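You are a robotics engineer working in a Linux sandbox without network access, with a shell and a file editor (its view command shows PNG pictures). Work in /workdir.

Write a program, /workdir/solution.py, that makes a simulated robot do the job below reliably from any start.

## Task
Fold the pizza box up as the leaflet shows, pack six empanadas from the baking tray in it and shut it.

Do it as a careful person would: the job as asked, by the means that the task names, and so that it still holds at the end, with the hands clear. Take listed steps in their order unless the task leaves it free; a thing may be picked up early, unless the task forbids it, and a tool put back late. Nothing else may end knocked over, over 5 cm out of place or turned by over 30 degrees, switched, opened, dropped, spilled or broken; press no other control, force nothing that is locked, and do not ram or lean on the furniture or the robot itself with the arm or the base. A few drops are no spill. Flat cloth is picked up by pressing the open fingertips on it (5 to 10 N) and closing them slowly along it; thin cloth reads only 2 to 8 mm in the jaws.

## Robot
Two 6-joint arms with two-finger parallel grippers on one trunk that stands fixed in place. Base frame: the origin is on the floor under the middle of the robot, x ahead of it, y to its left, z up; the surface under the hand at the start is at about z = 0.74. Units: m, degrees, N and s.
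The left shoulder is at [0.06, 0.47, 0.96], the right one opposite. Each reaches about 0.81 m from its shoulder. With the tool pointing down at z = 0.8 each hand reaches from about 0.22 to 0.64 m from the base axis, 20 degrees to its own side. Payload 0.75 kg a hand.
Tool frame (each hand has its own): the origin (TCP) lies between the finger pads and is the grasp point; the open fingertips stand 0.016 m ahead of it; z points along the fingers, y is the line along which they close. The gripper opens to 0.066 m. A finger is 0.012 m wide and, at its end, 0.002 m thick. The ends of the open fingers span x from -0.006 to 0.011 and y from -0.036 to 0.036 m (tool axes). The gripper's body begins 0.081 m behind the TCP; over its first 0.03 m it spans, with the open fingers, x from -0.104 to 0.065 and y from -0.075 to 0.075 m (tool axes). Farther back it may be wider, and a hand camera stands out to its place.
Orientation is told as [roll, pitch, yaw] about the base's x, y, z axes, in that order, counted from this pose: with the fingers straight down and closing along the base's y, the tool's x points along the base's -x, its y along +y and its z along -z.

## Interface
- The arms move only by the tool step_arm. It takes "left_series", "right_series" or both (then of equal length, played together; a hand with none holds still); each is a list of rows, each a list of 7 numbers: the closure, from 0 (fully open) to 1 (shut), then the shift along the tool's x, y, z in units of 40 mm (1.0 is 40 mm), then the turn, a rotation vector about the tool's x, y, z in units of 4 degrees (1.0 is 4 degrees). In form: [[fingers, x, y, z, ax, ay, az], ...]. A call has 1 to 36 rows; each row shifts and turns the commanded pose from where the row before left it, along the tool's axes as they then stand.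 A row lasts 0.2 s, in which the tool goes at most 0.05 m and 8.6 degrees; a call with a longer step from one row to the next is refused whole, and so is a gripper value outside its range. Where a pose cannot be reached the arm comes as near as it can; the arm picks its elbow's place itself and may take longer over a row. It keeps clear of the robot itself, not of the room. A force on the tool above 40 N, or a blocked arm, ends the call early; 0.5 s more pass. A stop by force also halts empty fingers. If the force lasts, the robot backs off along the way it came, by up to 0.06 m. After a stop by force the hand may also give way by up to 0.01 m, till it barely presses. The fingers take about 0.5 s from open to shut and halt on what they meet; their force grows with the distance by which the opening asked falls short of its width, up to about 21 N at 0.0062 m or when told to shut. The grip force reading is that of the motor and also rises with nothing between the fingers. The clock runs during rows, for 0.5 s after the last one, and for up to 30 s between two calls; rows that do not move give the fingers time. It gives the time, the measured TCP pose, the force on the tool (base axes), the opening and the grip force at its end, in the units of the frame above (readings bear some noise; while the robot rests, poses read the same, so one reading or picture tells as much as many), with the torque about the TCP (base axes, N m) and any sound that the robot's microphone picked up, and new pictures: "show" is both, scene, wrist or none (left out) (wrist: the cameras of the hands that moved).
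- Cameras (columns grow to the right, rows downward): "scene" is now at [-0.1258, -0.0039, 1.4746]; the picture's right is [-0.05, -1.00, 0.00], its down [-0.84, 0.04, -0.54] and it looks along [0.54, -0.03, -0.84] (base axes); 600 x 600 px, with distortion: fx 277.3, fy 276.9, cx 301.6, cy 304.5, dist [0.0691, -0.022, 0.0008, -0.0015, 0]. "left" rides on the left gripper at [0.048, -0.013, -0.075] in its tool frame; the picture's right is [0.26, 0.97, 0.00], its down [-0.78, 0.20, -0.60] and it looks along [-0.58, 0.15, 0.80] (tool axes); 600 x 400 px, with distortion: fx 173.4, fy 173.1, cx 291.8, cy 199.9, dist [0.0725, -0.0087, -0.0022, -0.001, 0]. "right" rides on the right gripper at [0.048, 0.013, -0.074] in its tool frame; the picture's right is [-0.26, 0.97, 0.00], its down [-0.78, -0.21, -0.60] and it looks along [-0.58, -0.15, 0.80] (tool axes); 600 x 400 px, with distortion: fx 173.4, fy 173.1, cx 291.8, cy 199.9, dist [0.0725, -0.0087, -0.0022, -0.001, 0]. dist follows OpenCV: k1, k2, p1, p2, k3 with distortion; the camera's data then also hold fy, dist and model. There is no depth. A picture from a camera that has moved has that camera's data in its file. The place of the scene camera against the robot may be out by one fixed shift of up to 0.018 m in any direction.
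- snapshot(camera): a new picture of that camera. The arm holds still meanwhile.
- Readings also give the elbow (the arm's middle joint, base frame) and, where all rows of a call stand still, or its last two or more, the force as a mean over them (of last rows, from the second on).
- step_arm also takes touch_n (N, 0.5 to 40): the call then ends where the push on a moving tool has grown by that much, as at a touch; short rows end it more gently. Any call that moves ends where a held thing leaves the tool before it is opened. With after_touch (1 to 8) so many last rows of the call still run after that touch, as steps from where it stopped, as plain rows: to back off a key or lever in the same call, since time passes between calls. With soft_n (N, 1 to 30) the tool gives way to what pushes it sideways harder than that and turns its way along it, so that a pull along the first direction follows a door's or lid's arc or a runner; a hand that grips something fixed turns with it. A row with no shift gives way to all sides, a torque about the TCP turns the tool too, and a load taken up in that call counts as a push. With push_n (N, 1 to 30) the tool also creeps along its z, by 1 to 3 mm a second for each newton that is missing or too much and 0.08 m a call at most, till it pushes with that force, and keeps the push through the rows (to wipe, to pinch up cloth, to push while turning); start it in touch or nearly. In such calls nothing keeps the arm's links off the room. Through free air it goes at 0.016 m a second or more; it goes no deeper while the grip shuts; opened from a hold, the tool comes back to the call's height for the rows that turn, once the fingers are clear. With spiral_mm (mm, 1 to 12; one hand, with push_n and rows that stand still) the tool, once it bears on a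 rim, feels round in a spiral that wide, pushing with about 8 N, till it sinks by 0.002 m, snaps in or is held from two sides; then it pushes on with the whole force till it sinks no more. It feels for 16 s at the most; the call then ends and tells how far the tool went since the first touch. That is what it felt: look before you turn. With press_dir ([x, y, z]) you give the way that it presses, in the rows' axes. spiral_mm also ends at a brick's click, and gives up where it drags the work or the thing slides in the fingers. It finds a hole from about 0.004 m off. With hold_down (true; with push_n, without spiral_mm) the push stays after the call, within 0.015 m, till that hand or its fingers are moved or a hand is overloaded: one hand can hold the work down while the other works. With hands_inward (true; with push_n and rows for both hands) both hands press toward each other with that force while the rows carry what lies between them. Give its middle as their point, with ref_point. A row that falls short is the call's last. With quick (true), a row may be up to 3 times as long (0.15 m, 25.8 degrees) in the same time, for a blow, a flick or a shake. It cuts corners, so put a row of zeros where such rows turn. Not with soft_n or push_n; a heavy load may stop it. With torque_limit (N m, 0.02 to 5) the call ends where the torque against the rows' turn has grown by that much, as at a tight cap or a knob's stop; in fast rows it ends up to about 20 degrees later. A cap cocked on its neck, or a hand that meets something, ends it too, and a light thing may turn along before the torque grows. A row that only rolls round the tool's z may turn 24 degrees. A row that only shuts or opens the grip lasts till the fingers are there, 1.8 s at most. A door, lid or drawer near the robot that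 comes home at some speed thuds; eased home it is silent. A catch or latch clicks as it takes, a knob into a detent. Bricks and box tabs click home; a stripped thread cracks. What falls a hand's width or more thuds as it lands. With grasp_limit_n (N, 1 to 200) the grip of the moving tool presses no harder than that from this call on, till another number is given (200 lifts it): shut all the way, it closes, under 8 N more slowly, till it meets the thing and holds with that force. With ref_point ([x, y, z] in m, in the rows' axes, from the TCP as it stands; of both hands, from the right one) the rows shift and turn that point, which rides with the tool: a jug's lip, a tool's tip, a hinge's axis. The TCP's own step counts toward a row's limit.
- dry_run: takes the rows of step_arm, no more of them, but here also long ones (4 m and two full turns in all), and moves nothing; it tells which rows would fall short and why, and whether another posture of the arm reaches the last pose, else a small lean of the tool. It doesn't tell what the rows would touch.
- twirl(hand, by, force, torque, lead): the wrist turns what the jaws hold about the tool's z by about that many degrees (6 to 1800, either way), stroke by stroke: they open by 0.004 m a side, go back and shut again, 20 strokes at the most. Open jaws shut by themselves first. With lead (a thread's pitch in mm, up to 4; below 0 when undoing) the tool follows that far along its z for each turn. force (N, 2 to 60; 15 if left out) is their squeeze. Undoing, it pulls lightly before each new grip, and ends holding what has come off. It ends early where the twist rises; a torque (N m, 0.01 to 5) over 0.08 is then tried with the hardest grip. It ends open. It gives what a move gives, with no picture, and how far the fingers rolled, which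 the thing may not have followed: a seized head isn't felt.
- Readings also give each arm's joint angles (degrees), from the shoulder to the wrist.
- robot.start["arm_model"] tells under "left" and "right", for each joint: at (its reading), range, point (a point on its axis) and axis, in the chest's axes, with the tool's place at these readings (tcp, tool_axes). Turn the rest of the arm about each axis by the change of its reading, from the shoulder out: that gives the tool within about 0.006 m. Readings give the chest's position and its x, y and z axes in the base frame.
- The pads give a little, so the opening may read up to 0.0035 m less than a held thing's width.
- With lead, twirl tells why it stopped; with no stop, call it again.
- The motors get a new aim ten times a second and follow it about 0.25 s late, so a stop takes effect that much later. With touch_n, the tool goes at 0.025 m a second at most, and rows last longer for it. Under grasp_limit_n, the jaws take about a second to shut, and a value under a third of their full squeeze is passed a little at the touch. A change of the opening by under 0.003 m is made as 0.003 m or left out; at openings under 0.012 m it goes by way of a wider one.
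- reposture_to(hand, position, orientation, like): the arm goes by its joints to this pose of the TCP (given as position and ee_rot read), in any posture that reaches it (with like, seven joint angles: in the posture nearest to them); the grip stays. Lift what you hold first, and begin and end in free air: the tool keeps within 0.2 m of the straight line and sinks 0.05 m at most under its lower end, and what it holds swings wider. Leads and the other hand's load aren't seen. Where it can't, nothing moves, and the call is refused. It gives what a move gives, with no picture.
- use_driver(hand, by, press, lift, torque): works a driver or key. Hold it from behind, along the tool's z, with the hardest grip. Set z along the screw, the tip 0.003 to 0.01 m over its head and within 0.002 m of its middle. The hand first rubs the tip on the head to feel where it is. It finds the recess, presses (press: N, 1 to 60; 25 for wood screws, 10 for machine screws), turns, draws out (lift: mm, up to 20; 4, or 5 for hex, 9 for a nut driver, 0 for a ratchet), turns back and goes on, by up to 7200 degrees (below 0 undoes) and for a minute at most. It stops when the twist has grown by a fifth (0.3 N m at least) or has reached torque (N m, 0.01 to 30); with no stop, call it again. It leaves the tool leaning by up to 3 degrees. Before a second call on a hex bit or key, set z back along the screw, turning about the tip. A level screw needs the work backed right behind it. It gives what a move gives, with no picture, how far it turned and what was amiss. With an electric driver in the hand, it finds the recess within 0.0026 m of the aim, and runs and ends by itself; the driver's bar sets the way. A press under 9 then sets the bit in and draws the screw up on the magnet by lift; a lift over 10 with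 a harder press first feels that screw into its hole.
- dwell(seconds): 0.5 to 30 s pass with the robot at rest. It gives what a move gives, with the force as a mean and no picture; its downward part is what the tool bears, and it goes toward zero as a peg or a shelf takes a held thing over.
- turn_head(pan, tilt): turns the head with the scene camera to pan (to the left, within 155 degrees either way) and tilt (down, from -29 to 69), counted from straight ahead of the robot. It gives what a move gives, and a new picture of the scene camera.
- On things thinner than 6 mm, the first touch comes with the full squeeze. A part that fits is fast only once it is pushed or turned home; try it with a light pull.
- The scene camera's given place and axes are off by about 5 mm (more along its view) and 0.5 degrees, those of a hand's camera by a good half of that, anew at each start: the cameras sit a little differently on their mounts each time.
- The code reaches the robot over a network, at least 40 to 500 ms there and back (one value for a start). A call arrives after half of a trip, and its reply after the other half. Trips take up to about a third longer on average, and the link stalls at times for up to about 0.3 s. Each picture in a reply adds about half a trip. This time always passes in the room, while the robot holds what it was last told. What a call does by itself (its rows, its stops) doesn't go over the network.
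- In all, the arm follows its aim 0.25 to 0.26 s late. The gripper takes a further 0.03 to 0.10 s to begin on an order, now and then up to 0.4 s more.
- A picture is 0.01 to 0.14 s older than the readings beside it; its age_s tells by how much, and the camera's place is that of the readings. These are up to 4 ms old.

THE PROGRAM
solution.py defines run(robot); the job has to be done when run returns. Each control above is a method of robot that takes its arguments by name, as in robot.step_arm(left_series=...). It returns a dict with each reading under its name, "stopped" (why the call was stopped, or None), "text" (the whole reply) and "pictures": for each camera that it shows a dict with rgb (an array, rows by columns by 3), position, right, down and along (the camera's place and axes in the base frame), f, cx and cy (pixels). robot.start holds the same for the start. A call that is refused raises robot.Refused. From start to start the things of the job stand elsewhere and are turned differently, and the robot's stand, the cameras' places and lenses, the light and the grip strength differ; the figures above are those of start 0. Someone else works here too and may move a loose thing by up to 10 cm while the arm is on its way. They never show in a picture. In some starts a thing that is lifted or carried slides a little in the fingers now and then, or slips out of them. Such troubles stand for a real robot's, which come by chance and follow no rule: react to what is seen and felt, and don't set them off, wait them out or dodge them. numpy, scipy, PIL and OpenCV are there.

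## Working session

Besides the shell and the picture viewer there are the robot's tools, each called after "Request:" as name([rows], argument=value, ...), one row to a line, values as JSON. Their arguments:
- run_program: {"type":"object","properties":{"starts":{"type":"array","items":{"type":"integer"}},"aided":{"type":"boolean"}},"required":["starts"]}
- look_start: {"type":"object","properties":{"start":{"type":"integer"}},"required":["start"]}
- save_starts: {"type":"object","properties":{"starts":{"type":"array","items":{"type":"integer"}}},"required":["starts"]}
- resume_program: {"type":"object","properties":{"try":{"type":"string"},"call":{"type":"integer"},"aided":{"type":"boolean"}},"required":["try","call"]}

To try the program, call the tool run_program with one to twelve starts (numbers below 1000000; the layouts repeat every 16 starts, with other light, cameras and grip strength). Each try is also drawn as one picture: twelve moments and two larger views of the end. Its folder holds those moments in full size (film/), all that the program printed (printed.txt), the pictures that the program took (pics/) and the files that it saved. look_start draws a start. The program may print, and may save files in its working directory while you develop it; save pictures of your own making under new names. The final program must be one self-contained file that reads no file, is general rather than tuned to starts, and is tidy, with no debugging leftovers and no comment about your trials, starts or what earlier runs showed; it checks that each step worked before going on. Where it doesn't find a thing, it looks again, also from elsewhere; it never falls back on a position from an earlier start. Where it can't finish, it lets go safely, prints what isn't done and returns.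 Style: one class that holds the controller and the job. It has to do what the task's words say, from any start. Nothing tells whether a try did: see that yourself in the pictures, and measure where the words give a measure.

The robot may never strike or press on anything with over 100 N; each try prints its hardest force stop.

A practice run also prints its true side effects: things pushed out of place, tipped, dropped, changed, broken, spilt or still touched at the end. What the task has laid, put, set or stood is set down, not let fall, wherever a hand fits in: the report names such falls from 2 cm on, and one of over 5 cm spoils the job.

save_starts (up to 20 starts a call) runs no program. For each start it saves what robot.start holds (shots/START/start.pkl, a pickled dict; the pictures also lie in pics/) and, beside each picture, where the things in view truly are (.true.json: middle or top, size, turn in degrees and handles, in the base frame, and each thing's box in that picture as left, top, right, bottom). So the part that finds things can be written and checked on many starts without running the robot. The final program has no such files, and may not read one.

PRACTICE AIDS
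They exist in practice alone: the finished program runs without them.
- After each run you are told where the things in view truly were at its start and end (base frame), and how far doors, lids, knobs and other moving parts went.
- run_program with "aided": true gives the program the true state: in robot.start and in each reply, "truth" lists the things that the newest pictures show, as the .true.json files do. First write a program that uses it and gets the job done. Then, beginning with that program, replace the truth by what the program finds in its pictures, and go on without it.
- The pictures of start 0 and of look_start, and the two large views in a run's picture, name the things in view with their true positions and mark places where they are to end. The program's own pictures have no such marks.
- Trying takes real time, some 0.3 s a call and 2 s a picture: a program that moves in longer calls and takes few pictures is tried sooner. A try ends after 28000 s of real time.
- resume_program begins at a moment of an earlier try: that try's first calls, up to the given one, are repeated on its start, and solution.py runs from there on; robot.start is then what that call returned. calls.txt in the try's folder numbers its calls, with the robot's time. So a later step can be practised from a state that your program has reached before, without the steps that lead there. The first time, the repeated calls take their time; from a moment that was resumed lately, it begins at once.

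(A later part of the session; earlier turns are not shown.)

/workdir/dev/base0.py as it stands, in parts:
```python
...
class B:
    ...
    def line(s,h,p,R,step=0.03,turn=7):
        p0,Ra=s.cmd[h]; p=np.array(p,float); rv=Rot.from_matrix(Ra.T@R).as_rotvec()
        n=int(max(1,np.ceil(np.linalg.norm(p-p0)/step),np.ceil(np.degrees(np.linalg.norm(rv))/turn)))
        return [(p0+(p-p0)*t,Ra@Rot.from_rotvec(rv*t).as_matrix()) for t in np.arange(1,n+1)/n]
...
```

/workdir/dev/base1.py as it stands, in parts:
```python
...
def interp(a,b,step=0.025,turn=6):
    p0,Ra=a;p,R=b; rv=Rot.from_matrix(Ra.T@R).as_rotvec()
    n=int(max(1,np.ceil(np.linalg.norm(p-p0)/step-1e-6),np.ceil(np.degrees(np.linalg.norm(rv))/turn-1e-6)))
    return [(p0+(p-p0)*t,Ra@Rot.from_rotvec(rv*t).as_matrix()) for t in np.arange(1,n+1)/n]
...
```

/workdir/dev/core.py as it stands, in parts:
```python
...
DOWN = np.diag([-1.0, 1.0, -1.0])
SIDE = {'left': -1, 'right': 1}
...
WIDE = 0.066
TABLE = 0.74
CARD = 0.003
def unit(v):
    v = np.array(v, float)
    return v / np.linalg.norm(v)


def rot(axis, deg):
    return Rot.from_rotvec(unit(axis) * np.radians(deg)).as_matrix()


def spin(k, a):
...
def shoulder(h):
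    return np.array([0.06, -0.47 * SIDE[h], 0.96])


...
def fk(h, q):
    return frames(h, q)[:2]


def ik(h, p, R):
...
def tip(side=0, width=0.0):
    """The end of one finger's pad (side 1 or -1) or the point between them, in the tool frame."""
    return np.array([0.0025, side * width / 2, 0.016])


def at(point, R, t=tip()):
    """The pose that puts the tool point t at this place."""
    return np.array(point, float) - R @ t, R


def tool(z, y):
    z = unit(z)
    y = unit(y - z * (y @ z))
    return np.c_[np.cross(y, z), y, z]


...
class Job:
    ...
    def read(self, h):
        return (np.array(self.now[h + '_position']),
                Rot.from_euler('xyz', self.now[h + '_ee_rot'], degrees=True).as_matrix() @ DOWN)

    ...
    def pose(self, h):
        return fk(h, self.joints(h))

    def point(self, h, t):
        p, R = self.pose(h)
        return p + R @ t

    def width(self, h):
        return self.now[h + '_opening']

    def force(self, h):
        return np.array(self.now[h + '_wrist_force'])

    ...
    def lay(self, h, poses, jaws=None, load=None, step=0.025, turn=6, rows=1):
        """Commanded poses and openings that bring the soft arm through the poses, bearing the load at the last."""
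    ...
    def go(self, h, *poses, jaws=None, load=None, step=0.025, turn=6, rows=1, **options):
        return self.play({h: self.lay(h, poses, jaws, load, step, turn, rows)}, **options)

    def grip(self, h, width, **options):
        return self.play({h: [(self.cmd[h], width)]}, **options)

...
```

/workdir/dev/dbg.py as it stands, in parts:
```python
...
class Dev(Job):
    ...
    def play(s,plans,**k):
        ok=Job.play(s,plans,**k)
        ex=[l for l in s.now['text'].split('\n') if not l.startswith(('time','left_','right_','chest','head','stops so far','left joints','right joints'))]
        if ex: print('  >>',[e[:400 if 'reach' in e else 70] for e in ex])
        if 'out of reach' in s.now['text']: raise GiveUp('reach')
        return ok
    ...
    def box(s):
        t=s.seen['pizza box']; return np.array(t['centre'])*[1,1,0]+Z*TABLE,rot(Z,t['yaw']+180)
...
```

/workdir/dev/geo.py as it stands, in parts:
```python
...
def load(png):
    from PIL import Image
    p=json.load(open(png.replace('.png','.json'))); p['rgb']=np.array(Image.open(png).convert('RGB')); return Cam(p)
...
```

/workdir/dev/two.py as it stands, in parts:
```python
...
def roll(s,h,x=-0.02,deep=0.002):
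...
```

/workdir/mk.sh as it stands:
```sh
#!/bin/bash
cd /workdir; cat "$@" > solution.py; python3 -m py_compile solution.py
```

View /workdir/pics/a.png

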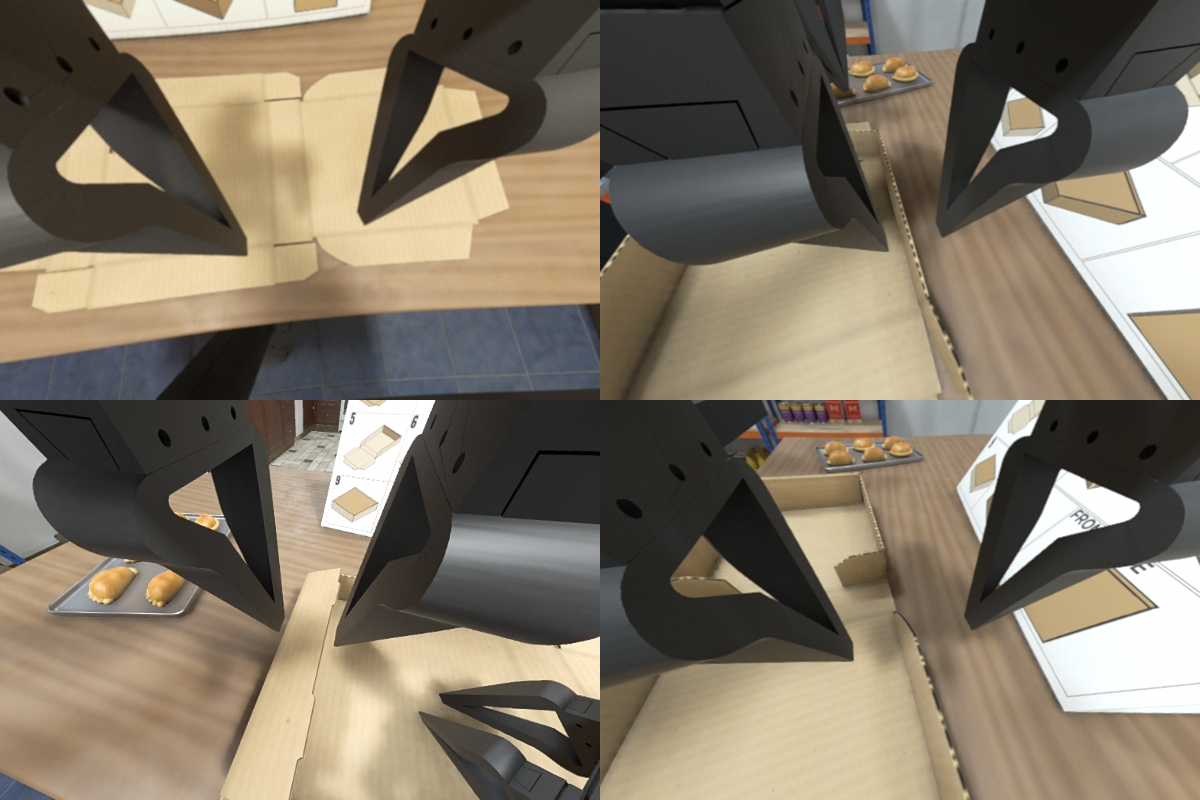

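```bash
cd /workdir; cat > dev/see.py <<'E'


# ---- the blank: each panel's parent and outline (mm, anticlockwise, its first edge the crease)
def blank():
    panels = {'base': (None, [(-106.5, -112), (106.5, -112), (106.5, 111.3), (-106.5, 111.3)]),
              'front': ('base', [(-106, 111.3), (106, 111.3), (106, 160), (-106, 160)]),
              'top': ('front', [(-106, 160), (106, 160), (106, 167), (-106, 167)]),
              'inner': ('top', [(-104, 167), (104, 167), (103, 214.8), (-103, 214.8)]),
              'back': ('base', [(106, -112), (-106, -112), (-106, -162.5), (106, -162.5)]),
              'lid': ('back', [(101, -162.5), (-101, -162.5), (-101, -372), (101, -372)]),
              'flap': ('lid', [(97, -372), (-97, -372), (-86, -414), (86, -414)])}
    paired = {'side': ('base', [(106.5, 108), (106.5, -109), (156, -109), (156, 108)]),
              'front ear': ('side', [(109, 108), (154, 108), (154, 146.8), (143.6, 164.8), (109, 164.8)]),
              'back ear': ('side', [(154, -109), (109, -109), (109, -164.8), (143.6, -164.8), (154, -146.8)]),
              'wing': ('lid', [(101, -171), (101, -366), (143, -350.5), (143, -212), (136, -194), (122, -178),
                               (112, -173)])}
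    for name, (parent, outline) in paired.items():
        for s in (1, -1):
            order = outline if s > 0 else outline[1::-1] + outline[:1:-1]
            panels[name, s] = ((parent, s) if parent in paired else parent), [(s * x, y) for x, y in order]
    return {k: (parent, np.c_[np.array(o) / 1000, np.zeros(len(o))]) for k, (parent, o) in panels.items()}


PANELS = blank()
NAMES = list(PANELS)
PARENT = np.array([NAMES.index(p) if p else 0 for p, _ in PANELS.values()])
CREASE = np.array([o[0] for _, o in PANELS.values()])
AXIS = np.array([unit(o[1] - o[0]) for _, o in PANELS.values()])
CROSS = np.cross(np.eye(3)[None], AXIS[:, None])


def outlines():
    """Points along the panels' edges, and each panel's edges as lines with the inside below zero."""
    points, lines = [], np.zeros((len(NAMES), 7, 3))
    for i, (_, outline) in enumerate(PANELS.values()):
        for j, (a, b) in enumerate(zip(outline, np.roll(outline, -1, 0))):
            along, length = unit(b - a), np.linalg.norm(b - a)
            out = np.cross(along, Z)
            lines[i, j] = out[0], out[1], -out @ a
            shared = any(PARENT[k] == i and AXIS[k] @ along < -0.999 and abs((CREASE[k] - a) @ out) < 0.001
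                         for k in range(1, len(NAMES)))
            if not shared and length > 0.01:
                points += [np.r_[i, j == 0, a + along * d, along, out] for d in np.arange(0.004, length - 0.003, 0.006)]
    points = np.array(points)
    return points[:, 0].astype(int), points[:, 1] > 0, points[:, 2:5], points[:, 5:8], points[:, 8:], lines


OWNER, FOLD, SPOT, ALONG, OUT, LINES = outlines()

# The estimate: the box (x, y, yaw, height), its creases, the joints' offsets, and for each camera
# its lasting error and that of one picture.
ANGLE = {name: 3 + i for i, name in enumerate(NAMES) if i}
OFFSET = {'left': slice(18, 24), 'right': slice(24, 30)}
MOUNT = {'left': slice(30, 36), 'right': slice(36, 42), 'scene': slice(42, 48)}
JITTER = {'left': slice(48, 54), 'right': slice(54, 60), 'scene': slice(60, 66)}


def placed(x):
    """Each panel's turn and shift from the flat blank to the base frame."""
    a = x[3:18, None, None]
    turns = np.eye(3) + np.sin(a) * CROSS + (1 - np.cos(a)) * CROSS @ CROSS
    R, t = [spin(2, x[2])], [np.array([x[0], x[1], TABLE + CARD / 2 + x[3]])]
    for H, c, k in zip(turns[1:], CREASE[1:], PARENT[1:]):
        t.append(t[k] + R[k] @ (c - H @ c))
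        R.append(R[k] @ H)
    return np.array(R), np.array(t)


def prepare(name, picture, pose=None):
    """A picture with its camera's data (against the tool, if on a hand) and the layers in which edges are sought."""
    rgb = picture['rgb'].astype(np.float32)
    p, R = np.array(picture['position']), np.array([picture[k] for k in ('right', 'down', 'along')]).T
    if pose:
        p, R = pose[1].T @ (p - pose[0]), pose[1].T @ R
    grey = cv2.GaussianBlur(rgb.mean(2), (0, 0), 0.7)
    r, g, b = np.log(cv2.GaussianBlur(rgb, (0, 0), 1.0) + 4).transpose(2, 0, 1)
    hidden = cv2.dilate(((r - b < 0.45) & (grey < 110) | (grey < 35)).astype(np.uint8), np.ones((3, 3)))
    hidden = cv2.morphologyEx(hidden, cv2.MORPH_OPEN, np.ones((7, 7)))
    return dict(picture, name=name, p=p, R=R, q=ik(name, *pose) if pose else None, warm=r - b,
                layers=np.dstack([np.log(grey + 8), g - (r + b) / 2, 1 - hidden]).astype(np.float32))


def camera(view, x):
    error = x[MOUNT[view['name']]] + x[JITTER[view['name']]]
    p, R = view['p'] + error[:3], cv2.Rodrigues(error[3:])[0] @ view['R']
    if view['q'] is None:
        return p, R
    P, T = fk(view['name'], view['q'] + x[OFFSET[view['name']]])
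    return P + T @ p, T @ R


def project(view, x, points):
    p, R = camera(view, x)
    c = (points - p) @ R
    u, v = c[:, :2].T / np.maximum(c[:, 2], 1e-3)
    k1, k2, p1, p2 = view['dist'][:4]
    r = np.minimum(u * u + v * v, 5)
    g = 1 + k1 * r + k2 * r * r
    return np.c_[view['f'] * (u * g + 2 * p1 * u * v + p2 * (r + 2 * u * u)) + view['cx'],
                 view['fy'] * (v * g + p1 * (r + 2 * v * v) + 2 * p2 * u * v) + view['cy']]


def trace(view, x, reach=4):
    """The edges that a view should show, and how much like an edge the picture is across each (half pixels)."""
    R, t = placed(x)
    eye, own = camera(view, x)[0], R[OWNER]
    sight = eye - np.einsum('nij,nj->ni', own, SPOT) - t[OWNER]
    local = np.einsum('nji,nj->ni', own, sight)
    face, other = local[:, 2], np.einsum('ni,ni->n', R[PARENT[OWNER], :, 2], sight)
    bent = x[3 + OWNER]
    inside = (face > 0) & (other > 0)
    across = np.where(inside, np.tan(np.minimum(bent, 2) / 2), -np.sin(bent / 2)) * FOLD
    up = np.where(FOLD, np.where(inside, 1, -np.cos(bent / 2)), -np.sign(face * (local * OUT).sum(1)))
    spots = SPOT + CARD / 2 * (up[:, None] * Z - across[:, None] * OUT)
    points = np.einsum('nij,nj->ni', own, spots) + t[OWNER]
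    start, way = np.einsum('kji,kj->ki', R, eye - t), np.einsum('kji,nj->nki', R, points - eye)
    depth = -start[:, 2] / np.where(way[..., 2] == 0, 1e-9, way[..., 2])
    hit = start + way * depth[..., None] + Z
    hit = (np.einsum('nki,kei->nke', hit, LINES) <= 0).all(2) & (depth > 0) & (OWNER[:, None] != np.arange(len(R)))
    uv = project(view, x, points)
    along = project(view, x, points + np.einsum('nij,nj->ni', own, ALONG) * 1e-4) - uv
    length = np.linalg.norm(along, axis=1, keepdims=True) + 1e-12
    along /= length
    normal = along[:, ::-1] * [1, -1] * -np.sign(face)[:, None]
    keep = (~(hit & (depth < 1)).any(1) & (~FOLD | (bent > 0.5)) & (length[:, 0] > 0.008)
            & (abs(uv * 2 / view['rgb'].shape[1::-1] - 1) < 1 + reach / 300).all(1))
    if keep.sum() == 0:
        return None
    alone = (~(hit & (depth > 1)).any(1) & ~(FOLD & (face * other > 0)))[keep, None]
    uv, along, normal = uv[keep], along[keep], normal[keep]
    grid = uv[:, None] + normal[:, None] * np.arange(-reach - 2, reach + 2.1, 0.5)[:, None]
    grey, hue, clear = (sum(cv2.remap(view['layers'], (grid + k * along[:, None]).astype(np.float32), None,
                                      cv2.INTER_LINEAR) for k in (-1.5, 0, 1.5)) / 3).transpose(2, 0, 1)
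    step, tint = abs(grey[:, 2:-6] - grey[:, 6:-2]), hue[:, :-8] - hue[:, 8:]
    clear = np.minimum(clear[:, :-8], clear[:, 8:]) > 0.99
    strength = np.where(alone, np.maximum(0.6 * step / 0.15 + 0.6 * tint / 0.06, 0), step / 0.15)
    return dict(view=view, owner=OWNER[keep], spots=spots[keep], uv=uv, normal=normal, clear=clear,
                strength=strength * clear, alone=alone[:, 0])


def shifted(edges, x):
    """How far (pixels) the traced edges lie across themselves under another estimate."""
    R, t = placed(x)
    points = np.einsum('nij,nj->ni', R[edges['owner']], edges['spots']) + t[edges['owner']]
    return ((project(edges['view'], x, points) - edges['uv']) * edges['normal']).sum(1)


def linear(views, x, root, reach):
    """Edge strengths of all views, with the edges' shift for each of the directions in root."""
    traced = [e for e in (trace(v, x, reach) for v in views) if e]
    J = np.array([np.concatenate([shifted(e, x + d * 1e-4) for e in traced]) / 1e-4 for d in root.T]).T
    return J, np.vstack([e['strength'] for e in traced]), np.vstack([e['clear'] for e in traced])


def likeness(strength, clear, blur):
    table = np.where(clear, np.tanh(strength), 0.3).astype(np.float32)
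    return cv2.GaussianBlur(cv2.dilate(table, np.ones((1, 2 * int(blur) + 1))), (0, 1), 2 * blur)


def search(views, x, root, z, reach, wide):
    """The best guess near x + root z, by rounds of random draws."""
    J, strength, clear = linear(views, x + root @ z, root, reach)
    _, size, ways = np.linalg.svd(J, full_matrices=False)
    ways = ways[size > 0.4 * np.sqrt(len(J))]
    if not len(ways):
        return z
    A, rng = (J @ ways.T).astype(np.float32), np.random.default_rng(0)
    mean, cov, rows = np.zeros(len(ways)), np.eye(len(ways)) * wide ** 2, np.arange(len(J))
    for blur in np.geomspace(max(reach / 8, 1), 0.6, 6):
        table = likeness(strength, clear, blur)
        draws = rng.multivariate_normal(mean, cov, 1200)
        draws[0] = mean
        k = np.clip((draws.astype(np.float32) @ A.T + reach) * 2 + 0.5, 0, 4 * reach).astype(int)
        score = table[rows, k].sum(1) - 1.5 * ((z + draws @ ways) ** 2).sum(1)
        best = draws[np.argsort(-score)[:30]]
        mean, cov = best[:5].mean(0), np.atleast_2d(np.cov(best.T)) + 0.05 * cov
    return z + mean @ ways


def refine(views, x, root, z):
    """Least squares onto the nearest edges; gives the step, its covariance and the share of edges found."""
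    for reach, scale in ((4, 1.5), (3, 0.8), (2, 0.5)):
        J, strength, clear = linear(views, x + root @ z, root, reach)
        k = np.arange(-reach, reach + 0.1, 0.5)
        j = np.argmax((strength * np.exp(-0.5 * (k / reach) ** 2))[:, 1:-1], 1) + 1
        a, b, c = (strength[np.arange(len(j)), j + d] for d in (-1, 0, 1))
        gap = k[j] + 0.25 * np.clip((a - c) / np.minimum(a - 2 * b + c, -1e-6), -2, 2)
        found = (b > 0.45) & (b >= np.maximum(a, c)) & (np.minimum(a, c) > 0)
        step = np.zeros(len(z))
        for _ in range(4):
            w = found * np.tanh(b) / (scale ** 2 + (gap - J @ step) ** 2) / 4
            info = J.T @ (J * w[:, None]) + np.eye(len(z))
            step = np.linalg.solve(info, J.T @ (w * gap) - z)
        z = z + step
    seen = clear[:, 2 * reach]
    return z, np.linalg.inv(info), (found & seen & (abs(gap - J @ step) < 1.2)).sum(), seen.sum()
E
cat > dev/st.py <<'E'
import sys,pickle,time,json,glob
from PIL import Image
exec(open('/workdir/dev/core.py').read()+open('/workdir/dev/see.py').read())
np.set_printoptions(precision=2,suppress=True,linewidth=180)
def draw(view,x,sc=1):
    im=cv2.resize(view['rgb'],None,fx=sc,fy=sc,interpolation=cv2.INTER_CUBIC); e=trace(view,x,2)
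    if e:
        for u,s,c,n,al in zip(e['uv'],e['strength'][:,2:7].max(1),e['clear'][:,4],e['normal'],e['alone']):
            col=(0,0,255) if not c else (0,200,0) if s>0.45 else (255,0,0)
            p=lambda u:tuple(int(round(a*16)) for a in (u+0.5)*sc-0.5)
            cv2.circle(im,p(u),14,col,-1,cv2.LINE_AA,4)
            if al and sc>1: cv2.line(im,p(u),p(u+n*3),col,1,cv2.LINE_AA,4)
    return im if view['name']=='scene' else im[::-1,::-1]
def sheet(ims,cols=2,out='/workdir/pics/a.png'):
    h,w=max(i.shape[0] for i in ims),max(i.shape[1] for i in ims); W=np.zeros((h*((len(ims)+cols-1)//cols),w*cols,3),np.uint8)
    for k,i in enumerate(ims): W[k//cols*h:k//cols*h+i.shape[0],k%cols*w:k%cols*w+i.shape[1]]=i
    Image.fromarray(W).save(out)
def rootof(C):
    w,V=np.linalg.eigh(C); k=w>1e-12; return V[:,k]*np.sqrt(w[k])
E
cat > dev/t1.py <<'E'
from st import *
for st in (0,12,3):
    D=pickle.load(open(f'../runs/005_start{st}/cal.pkl','rb')); x=np.zeros(66); x[:2]=D['box']['centre'][:2]; x[:2]+=[0.008,-0.006]
    sg=np.zeros(66); sg[:4]=0.012,0.012,0.015,0.001
    for h in SIDE: sg[OFFSET[h]]=np.radians([1.2,1.2,1.2,2.5,2.5,2.5]); sg[MOUNT[h]]=[0.002]*3+[0.005]*3
    C=np.diag(sg**2); ims=[]; t0=time.time(); log=[]
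    for d in D['data']:
        if d['pic'] is None: continue
        h=d['h']; v=prepare(h,d['pic'],d['pose']); j=np.zeros(66); j[JITTER[h]]=[0.0005]*3+[0.003]*3
        root=rootof(C+np.diag(j**2)); z=np.zeros(root.shape[1])
        z=search([v],x,root,z,48,1.0); z=search([v],x,root,z,12,0.25); z,cov,n,m=refine([v],x,root,z)
        x=x+root@z; ims.append(draw(v,x)); C=root@cov@root.T; x[48:]=0; C[48:]=0; C[:,48:]=0
        log.append('%d/%d'%(n,m))
    print(st,'%.1fs'%(time.time()-t0),' '.join(log)); print('box',(x[:2]-D['box']['centre'][:2])*1000,np.degrees(x[2]),x[3]*1000)
    for h in SIDE: print(h,np.degrees(x[OFFSET[h]]),np.degrees(np.sqrt(np.diag(C)[OFFSET[h]])),x[MOUNT[h]][:3]*1000,np.sqrt(np.diag(C)[MOUNT[h]])[:3]*1000,np.degrees(x[MOUNT[h]][3:]))
    if st==0: sheet([ims[i] for i in (0,1,16,17)])
E
cd dev; python3 t1.py
```

```text
0 2.6s 62/67 75/92 38/50 95/141 40/71 69/104 40/53 85/106 62/98 63/115 82/108 26/59 15/45 95/121 137/208 67/115 40/90 38/106 99/170 133/179 44/104 114/183 53/74 21/89 61/99 131/190 191/280 13/80 45/149 52/95 35/86 31/101
box [4.78 0.53] 0.34998475448456556 -0.8096936067303896
left [-0.91  0.02  0.25  2.38 -2.82 -1.48] [0.07 0.2  0.28 0.09 0.13 0.31] [-2.9  -1.11  2.45] [0.39 0.45 0.71] [-0.33  0.09  0.01]
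right [ 1.25  0.62 -0.48 -3.68 -1.99 -1.89] [0.09 0.14 0.18 0.08 0.12 0.31] [-3.15  2.19 -0.5 ] [0.5  0.47 0.64] [ 0.18 -0.1  -0.07]
12 2.5s 179/254 67/106 82/141 91/151 89/194 81/119 68/86 121/196 91/163 89/124 77/136 107/179 68/102 45/66 47/60 58/68 35/135 52/257 14/86 29/254 2/132 19/92 11/59 1/103 9/205 2/100 8/102 5/71 7/104 2/97 7/130 5/91
box [ 6.98 -0.27] -0.8164245535856312 1.0121375321735866
left [-0.07  0.79  1.13 -2.87  1.53  3.28] [0.09 0.31 0.46 0.11 0.21 0.35] [ 0.91  0.44 -0.27] [0.74 0.76 1.03] [-0.09 -0.2   0.03]
right [-1.32 -0.36  0.02  3.07 -0.52  1.96] [0.16 0.14 0.18 0.07 0.11 0.3 ] [-1.4  -0.83  0.5 ] [0.39 0.48 0.54] [ 0.   -0.16  0.03]
3 2.4s 101/153 148/214 103/142 67/99 39/48 71/95 133/166 47/61 79/109 51/75 113/190 79/89 58/75 51/80 112/123 29/38 68/83 43/89 59/108 69/108 64/104 49/76 123/200 121/215 109/142 30/43 24/50 73/100 4/28 50/90 104/141 58/83
box [ 4.28 -1.83] -0.6747115431093099 -0.3431159787579612
left [-0.41 -0.05 -0.27 -1.07 -2.44 -0.68] [0.08 0.18 0.24 0.1  0.13 0.3 ] [ 2.26  2.12 -1.35] [0.48 0.51 0.67] [-0.01  0.1  -0.06]
right [-2.2  -0.01  0.23  4.64 -0.57  1.62] [0.1  0.13 0.17 0.07 0.11 0.3 ] [0.06 1.74 0.22] [0.4  0.42 0.51] [-0.08 -0.15 -0.01]
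```

View /workdir/pics/a.png

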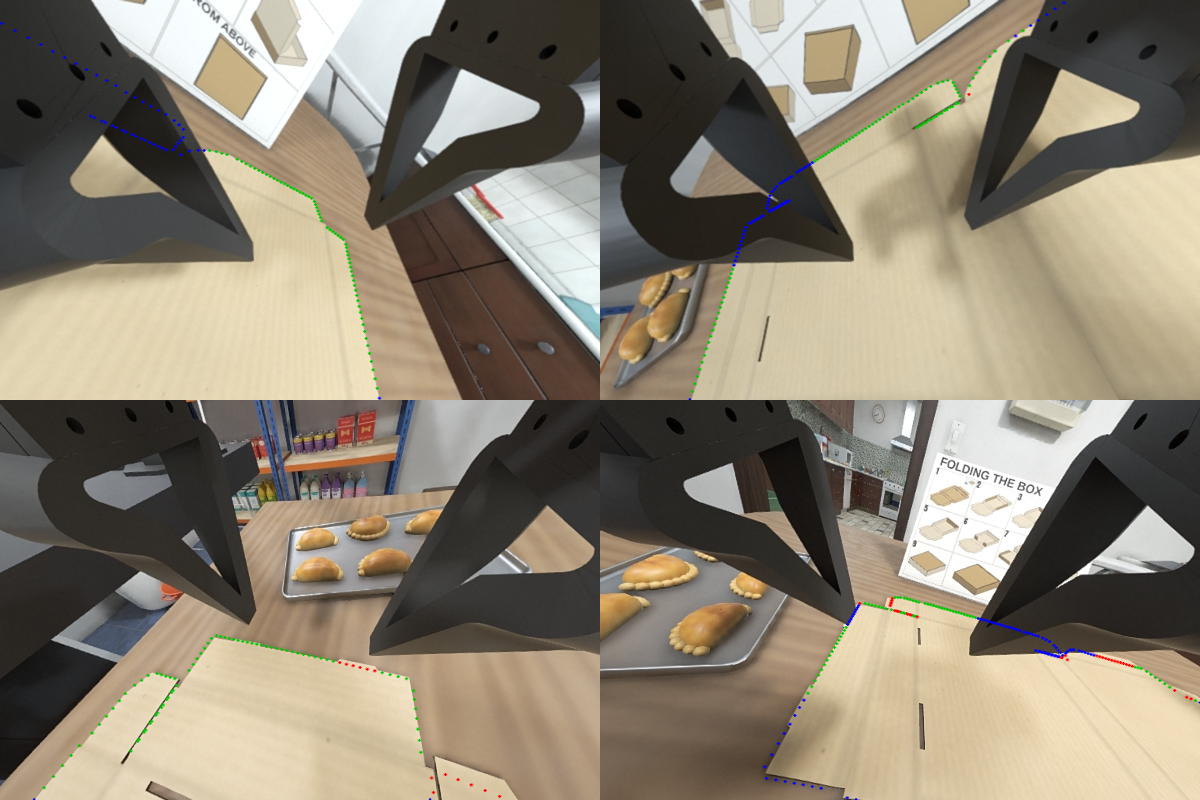

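```bash
cd /workdir; python3 - <<'E'
import re
s=open('dev/see.py').read()
s=s.replace("((r - b < 0.45) & (grey < 110) | (grey < 35))","(r - b < np.interp(grey, [30, 60, 90, 150, 170], [0.9, 0.45, 0.22, 0.1, -1]))")
s=s.replace("""    points = np.array(points)
""","""    points = np.array(points)
    points[(points[:, 3] > 0.2147) & (abs(abs(points[:, 2]) - 0.059) < 0.017), 3] += 0.0036
""")
open('dev/see.py','w').write(s)
E
cat > dev/t2.py <<'E'
from st import *
# greedy choice of calibration views
D=pickle.load(open('../runs/005_start0/cal.pkl','rb'))
LO,HI=np.radians([-175,-104,-88,-175,-105,-175]),np.radians([175,70,88,175,126,175])
def viewpose(h,c,v):
    p=c+np.array([v[0],v[1],v[2]]); u=unit((p-shoulder(h))*[1,1,0]); w=np.cross(Z,u)
    return p,rot(u,v[4])@rot(w,-v[3])@rot(Z,v[5])@tool(-Z,w)
def okay(h,p,R):
    q=ik(h,p,R)
    if q is None or (q<LO+0.1).any() or (q>HI-0.1).any() or q[4]<0.4 or q[2]<-1.0: return False
    corners=p+np.array([[a,b,c] for a in (-0.104,0.065) for b in (-.075,.075) for c in (-0.081,-0.2)]+[[0,0,0.016]])@R.T
    return corners[:,0].max()<0.63 and (corners[:,2]>np.where(corners[:,0]<0.24,0.88,0.79)).all()
rng=np.random.default_rng(1); c=np.array([0.42,-0.1,0.74]); x=np.zeros(66); x[:2]=c[:2]
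for h in ('right','left'):
    d=[d for d in D['data'] if d['h']==h and d['pic'] is not None][1]; v0=prepare(h,d['pic'],d['pose'])
    m=np.mean([prepare(h,d['pic'],d['pose'])['layers'][...,2] for d in D['data'] if d['h']==h and d['pic'] is not None],0)>0.25
    v0['layers'][...,2]=m
    sg=np.zeros(66); sg[:4]=0.012,0.012,0.015,0.001; sg[OFFSET[h]]=np.radians([1.2,1.2,1.2,2.5,2.5,2.5]); sg[MOUNT[h]]=[0.002]*3+[0.005]*3; sg[JITTER[h]]=[0.0005]*3+[0.003]*3
    root=np.diag(sg)[:,sg>0]; cand=[]
    while len(cand)<500:
        v=np.array([rng.integers(-6,7)*.02,rng.integers(-16,4)*.02 if h=='right' else rng.integers(0,13)*.02,rng.choice([.08,.1,.14,.18,.24]),rng.integers(-2,5)*10,rng.integers(-4,5)*10,rng.integers(-9,10)*10])
        if not all(okay(h,*viewpose(h,c+e,v)) for e in ([0.01,0,0],[-0.04,0.05,0],[-0.04,-0.05,0])): continue
        vw=dict(v0,q=ik(h,*viewpose(h,c,v)))
        try: J,_,clear=linear([vw],x,root,2)
        except Exception: continue
        J=J[clear[:,4]]
        if len(J)<110: continue
        I=J.T@J*0.3; n=I.shape[0]-6; I=I[:n,:n]-I[:n,n:]@np.linalg.solve(I[n:,n:]+np.eye(6),I[n:,:n]); cand.append((v,I,len(J)))
    work=[(c+[a,b,0.016],rot(Z,yw)@rot(Y,0)@DOWN@rot(X,l)) for a,b,yw in (((-.1,-.07,90),(.1,-.07,90),(0,-.37,0),(-.1,-.27,90),(.1,-.25,90)) if h=='right' else ((0,.2,0),(-.05,.11,0),(0,.12,0),(0.05,0.35,0))) for l in (-30,0,30)]
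    work=[ik(h,*w) for w in work if ik(h,*w) is not None]
    def tips(x):
        R,t=placed(x); return np.concatenate([(fk(h,q+x[OFFSET[h]])[0]+fk(h,q+x[OFFSET[h]])[1]@tip()-t[0])@R[0] for q in work])
    G=np.array([(tips(x+d*1e-4)-tips(x))/1e-4 for d in root.T[:-6]]).T
    A=np.eye(len(G.T)); out=[]
    for k in range(12):
        pool=[cd for cd in cand if k>1 or cd[0][2]>0.2 and cd[2]>250 and abs(cd[0][4])<=20] or cand
        sc=[np.trace(G@np.linalg.solve(A+I,G.T))/len(work) for _,I,_ in pool]; b=pool[int(np.argmin(sc))]; A=A+b[1]; cand=[cd for cd in cand if cd is not b]
        out.append(tuple(round(float(a),2) if i<3 else int(a) for i,a in enumerate(b[0]))); print(h,out[-1],b[2],'%.2f mm'%(1000*min(sc)**.5))
    print(out)
E
cd dev; time python3 t2.py
```

```text
right (-0.02, -0.14, 0.24, -20, 10, -20) 268 6.17 mm
right (-0.1, -0.22, 0.24, -10, -20, 80) 269 3.73 mm
right (-0.04, -0.18, 0.1, 20, 40, 70) 192 2.06 mm
right (-0.08, -0.14, 0.18, 40, -20, -90) 173 1.49 mm
right (-0.04, -0.32, 0.14, -20, 40, -30) 238 1.18 mm
right (-0.1, 0.02, 0.1, -20, -10, -20) 214 1.02 mm
right (0.06, -0.16, 0.1, -20, -40, 70) 113 0.93 mm
right (-0.12, -0.2, 0.1, 0, -20, -90) 113 0.85 mm
right (0.02, -0.32, 0.1, 0, 40, 80) 210 0.79 mm
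right (0.1, -0.2, 0.18, 30, 40, -90) 215 0.74 mm
right (0.04, -0.02, 0.1, 40, -40, -30) 121 0.70 mm
right (0.0, -0.12, 0.1, -20, -40, 50) 116 0.67 mm
[(-0.02, -0.14, 0.24, -20, 10, -20), (-0.1, -0.22, 0.24, -10, -20, 80), (-0.04, -0.18, 0.1, 20, 40, 70), (-0.08, -0.14, 0.18, 40, -20, -90), (-0.04, -0.32, 0.14, -20, 40, -30), (-0.1, 0.02, 0.1, -20, -10, -20), (0.06, -0.16, 0.1, -20, -40, 70), (-0.12, -0.2, 0.1, 0, -20, -90), (0.02, -0.32, 0.1, 0, 40, 80), (0.1, -0.2, 0.18, 30, 40, -90), (0.04, -0.02, 0.1, 40, -40, -30), (0.0, -0.12, 0.1, -20, -40, 50)]
left (0.02, 0.2, 0.24, 10, -20, -70) 273 5.15 mm
left (-0.02, 0.0, 0.24, 40, -20, 80) 262 3.29 mm
left (-0.1, 0.12, 0.14, 10, 40, -20) 306 1.77 mm
left (-0.08, 0.22, 0.08, -10, -30, 50) 143 1.33 mm
left (0.04, 0.18, 0.1, 10, -30, -90) 218 1.09 mm
left (0.04, 0.24, 0.08, 40, -40, -40) 260 0.95 mm
left (-0.1, 0.02, 0.14, 20, 40, 80) 194 0.86 mm
left (0.0, 0.12, 0.08, 20, -40, 90) 159 0.78 mm
left (-0.04, 0.2, 0.1, -20, -30, -50) 238 0.72 mm
left (-0.08, 0.22, 0.14, 40, -30, 30) 316 0.68 mm
left (-0.1, 0.2, 0.1, -20, 20, -70) 129 0.65 mm
left (0.08, 0.16, 0.08, 10, 40, -40) 114 0.62 mm
[(0.02, 0.2, 0.24, 10, -20, -70), (-0.02, 0.0, 0.24, 40, -20, 80), (-0.1, 0.12, 0.14, 10, 40, -20), (-0.08, 0.22, 0.08, -10, -30, 50), (0.04, 0.18, 0.1, 10, -30, -90), (0.04, 0.24, 0.08, 40, -40, -40), (-0.1, 0.02, 0.14, 20, 40, 80), (0.0, 0.12, 0.08, 20, -40, 90), (-0.04, 0.2, 0.1, -20, -30, -50), (-0.08, 0.22, 0.14, 40, -30, 30), (-0.1, 0.2, 0.1, -20, 20, -70), (0.08, 0.16, 0.08, 10, 40, -40)]
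real	0m11.621s
user	0m11.535s
sys	0m0.200s
```

```bash
cd /workdir; cat > dev/t.py <<'E'
VIEWS={'right':[(-0.02, -0.14, 0.24, -20, 10, -20), (-0.1, -0.22, 0.24, -10, -20, 80), (0.02, -0.32, 0.1, 0, 40, 80), (-0.04, -0.18, 0.1, 20, 40, 70), (0.06, -0.16, 0.1, -20, -40, 70), (-0.1, 0.02, 0.1, -20, -10, -20), (0.04, -0.02, 0.1, 40, -40, -30), (-0.08, -0.14, 0.18, 40, -20, -90), (-0.12, -0.2, 0.1, 0, -20, -90), (0.1, -0.2, 0.18, 30, 40, -90), (-0.04, -0.32, 0.14, -20, 40, -30)],
'left':[(0.02, 0.2, 0.24, 10, -20, -70), (-0.02, 0.0, 0.24, 40, -20, 80), (-0.1, 0.02, 0.14, 20, 40, 80), (0.0, 0.12, 0.08, 20, -40, 90), (-0.08, 0.22, 0.08, -10, -30, 50), (-0.08, 0.22, 0.14, 40, -30, 30), (-0.1, 0.12, 0.14, 10, 40, -20), (-0.1, 0.2, 0.1, -20, 20, -70), (0.04, 0.18, 0.1, 10, -30, -90), (-0.04, 0.2, 0.1, -20, -30, -50), (0.04, 0.24, 0.08, 40, -40, -40)]}
def viewpose(h,c,v):
    p=c+np.array([v[0],v[1],v[2]]); u=unit((p-shoulder(h))*[1,1,0]); w=np.cross(Z,u)
    return p,rot(u,v[4])@rot(w,-v[3])@rot(Z,v[5])@tool(-Z,w)
def travel(s,h,pose,**k):
    a,b=ik(h,*s.aim[h]),ik(h,*pose); n=int(abs(b-a).max()/0.11)+1
    plan=s.lay(h,[fk(h,a+(b-a)*t) for t in np.arange(1,n+1)/n],step=0.045,turn=8.2,jaws=k.pop('jaws',None))
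    s.play({h:plan+plan[-1:]*2},**k)
def run(robot):
    s=Dev(robot,off=None); D=dict(start=robot.start,data=[],touch=[],tray=[]); 
    for h in SIDE: travel(s,h,(np.array([0.33,-0.55*SIDE[h],1.0]),DOWN))
    r=robot.snapshot(camera='scene'); D['scene']=r['pictures']['scene']; D['truth']=r['truth']
    s.seen={x['name']:x for x in r['truth']}; c,B=s.box(); tray=np.array(s.seen['baking tray']['centre'])
    for h in VIEWS:
        for v in VIEWS[h]:
            pose=viewpose(h,c,v)
            if ik(h,*pose) is None: continue
            travel(s,h,pose,show='wrist'); D['data'].append(dict(h=h,pose=s.read(h),pic=s.now['pictures'][h],way=s.way[h].copy(),truth=s.now.get('truth')))
        for lean,yaw in ((0,0),(30,0),(-30,0),(0,90*(h=='right'))):
            P=c+np.array([-0.03,-0.1 if h=='right' else 0.19,0]); R=rot(Z,yaw)@rot(X,lean)@DOWN
            travel(s,h,at(P+Z*0.05,R),jaws=0.0); ok=s.go(h,at(P+Z*0.022,R)); s.robot.dwell(seconds=0.5)
            log=[]
            for dz in np.arange(0.018,-0.03,-0.004):
                s.go(h,at(P+Z*dz,R),rows=2); log.append((dz,s.read(h),s.force(h),s.width(h),s.now[h+'_grip_force']))
                if len(log)>3 and s.point(h,tip())[2]-P[2]-dz>0.011: break
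            D['touch'].append((h,log)); s.go(h,at(P+Z*0.05,R))
        s.grip(h,WIDE)
        if h=='left':
            for v in ((-0.03,0,0.2,0,0,0),(-0.05,0.03,0.12,10,0,0),(0,0,0.12,0,0,60)):
                travel(s,h,viewpose(h,tray,v),show='wrist'); D['tray'].append(dict(h=h,pose=s.read(h),pic=s.now['pictures'][h],truth=s.now.get('truth')))
        travel(s,h,(np.array([0.33,-0.55*SIDE[h],1.0]),DOWN))
    print('grip',[l[0][4] for _,l in D['touch']][::4],s.now['time'])
    pickle.dump(D,open('cal.pkl','wb'))
E
./mk.sh dev/core.py dev/dbg.py dev/t.py
```

```text
(no output)
```

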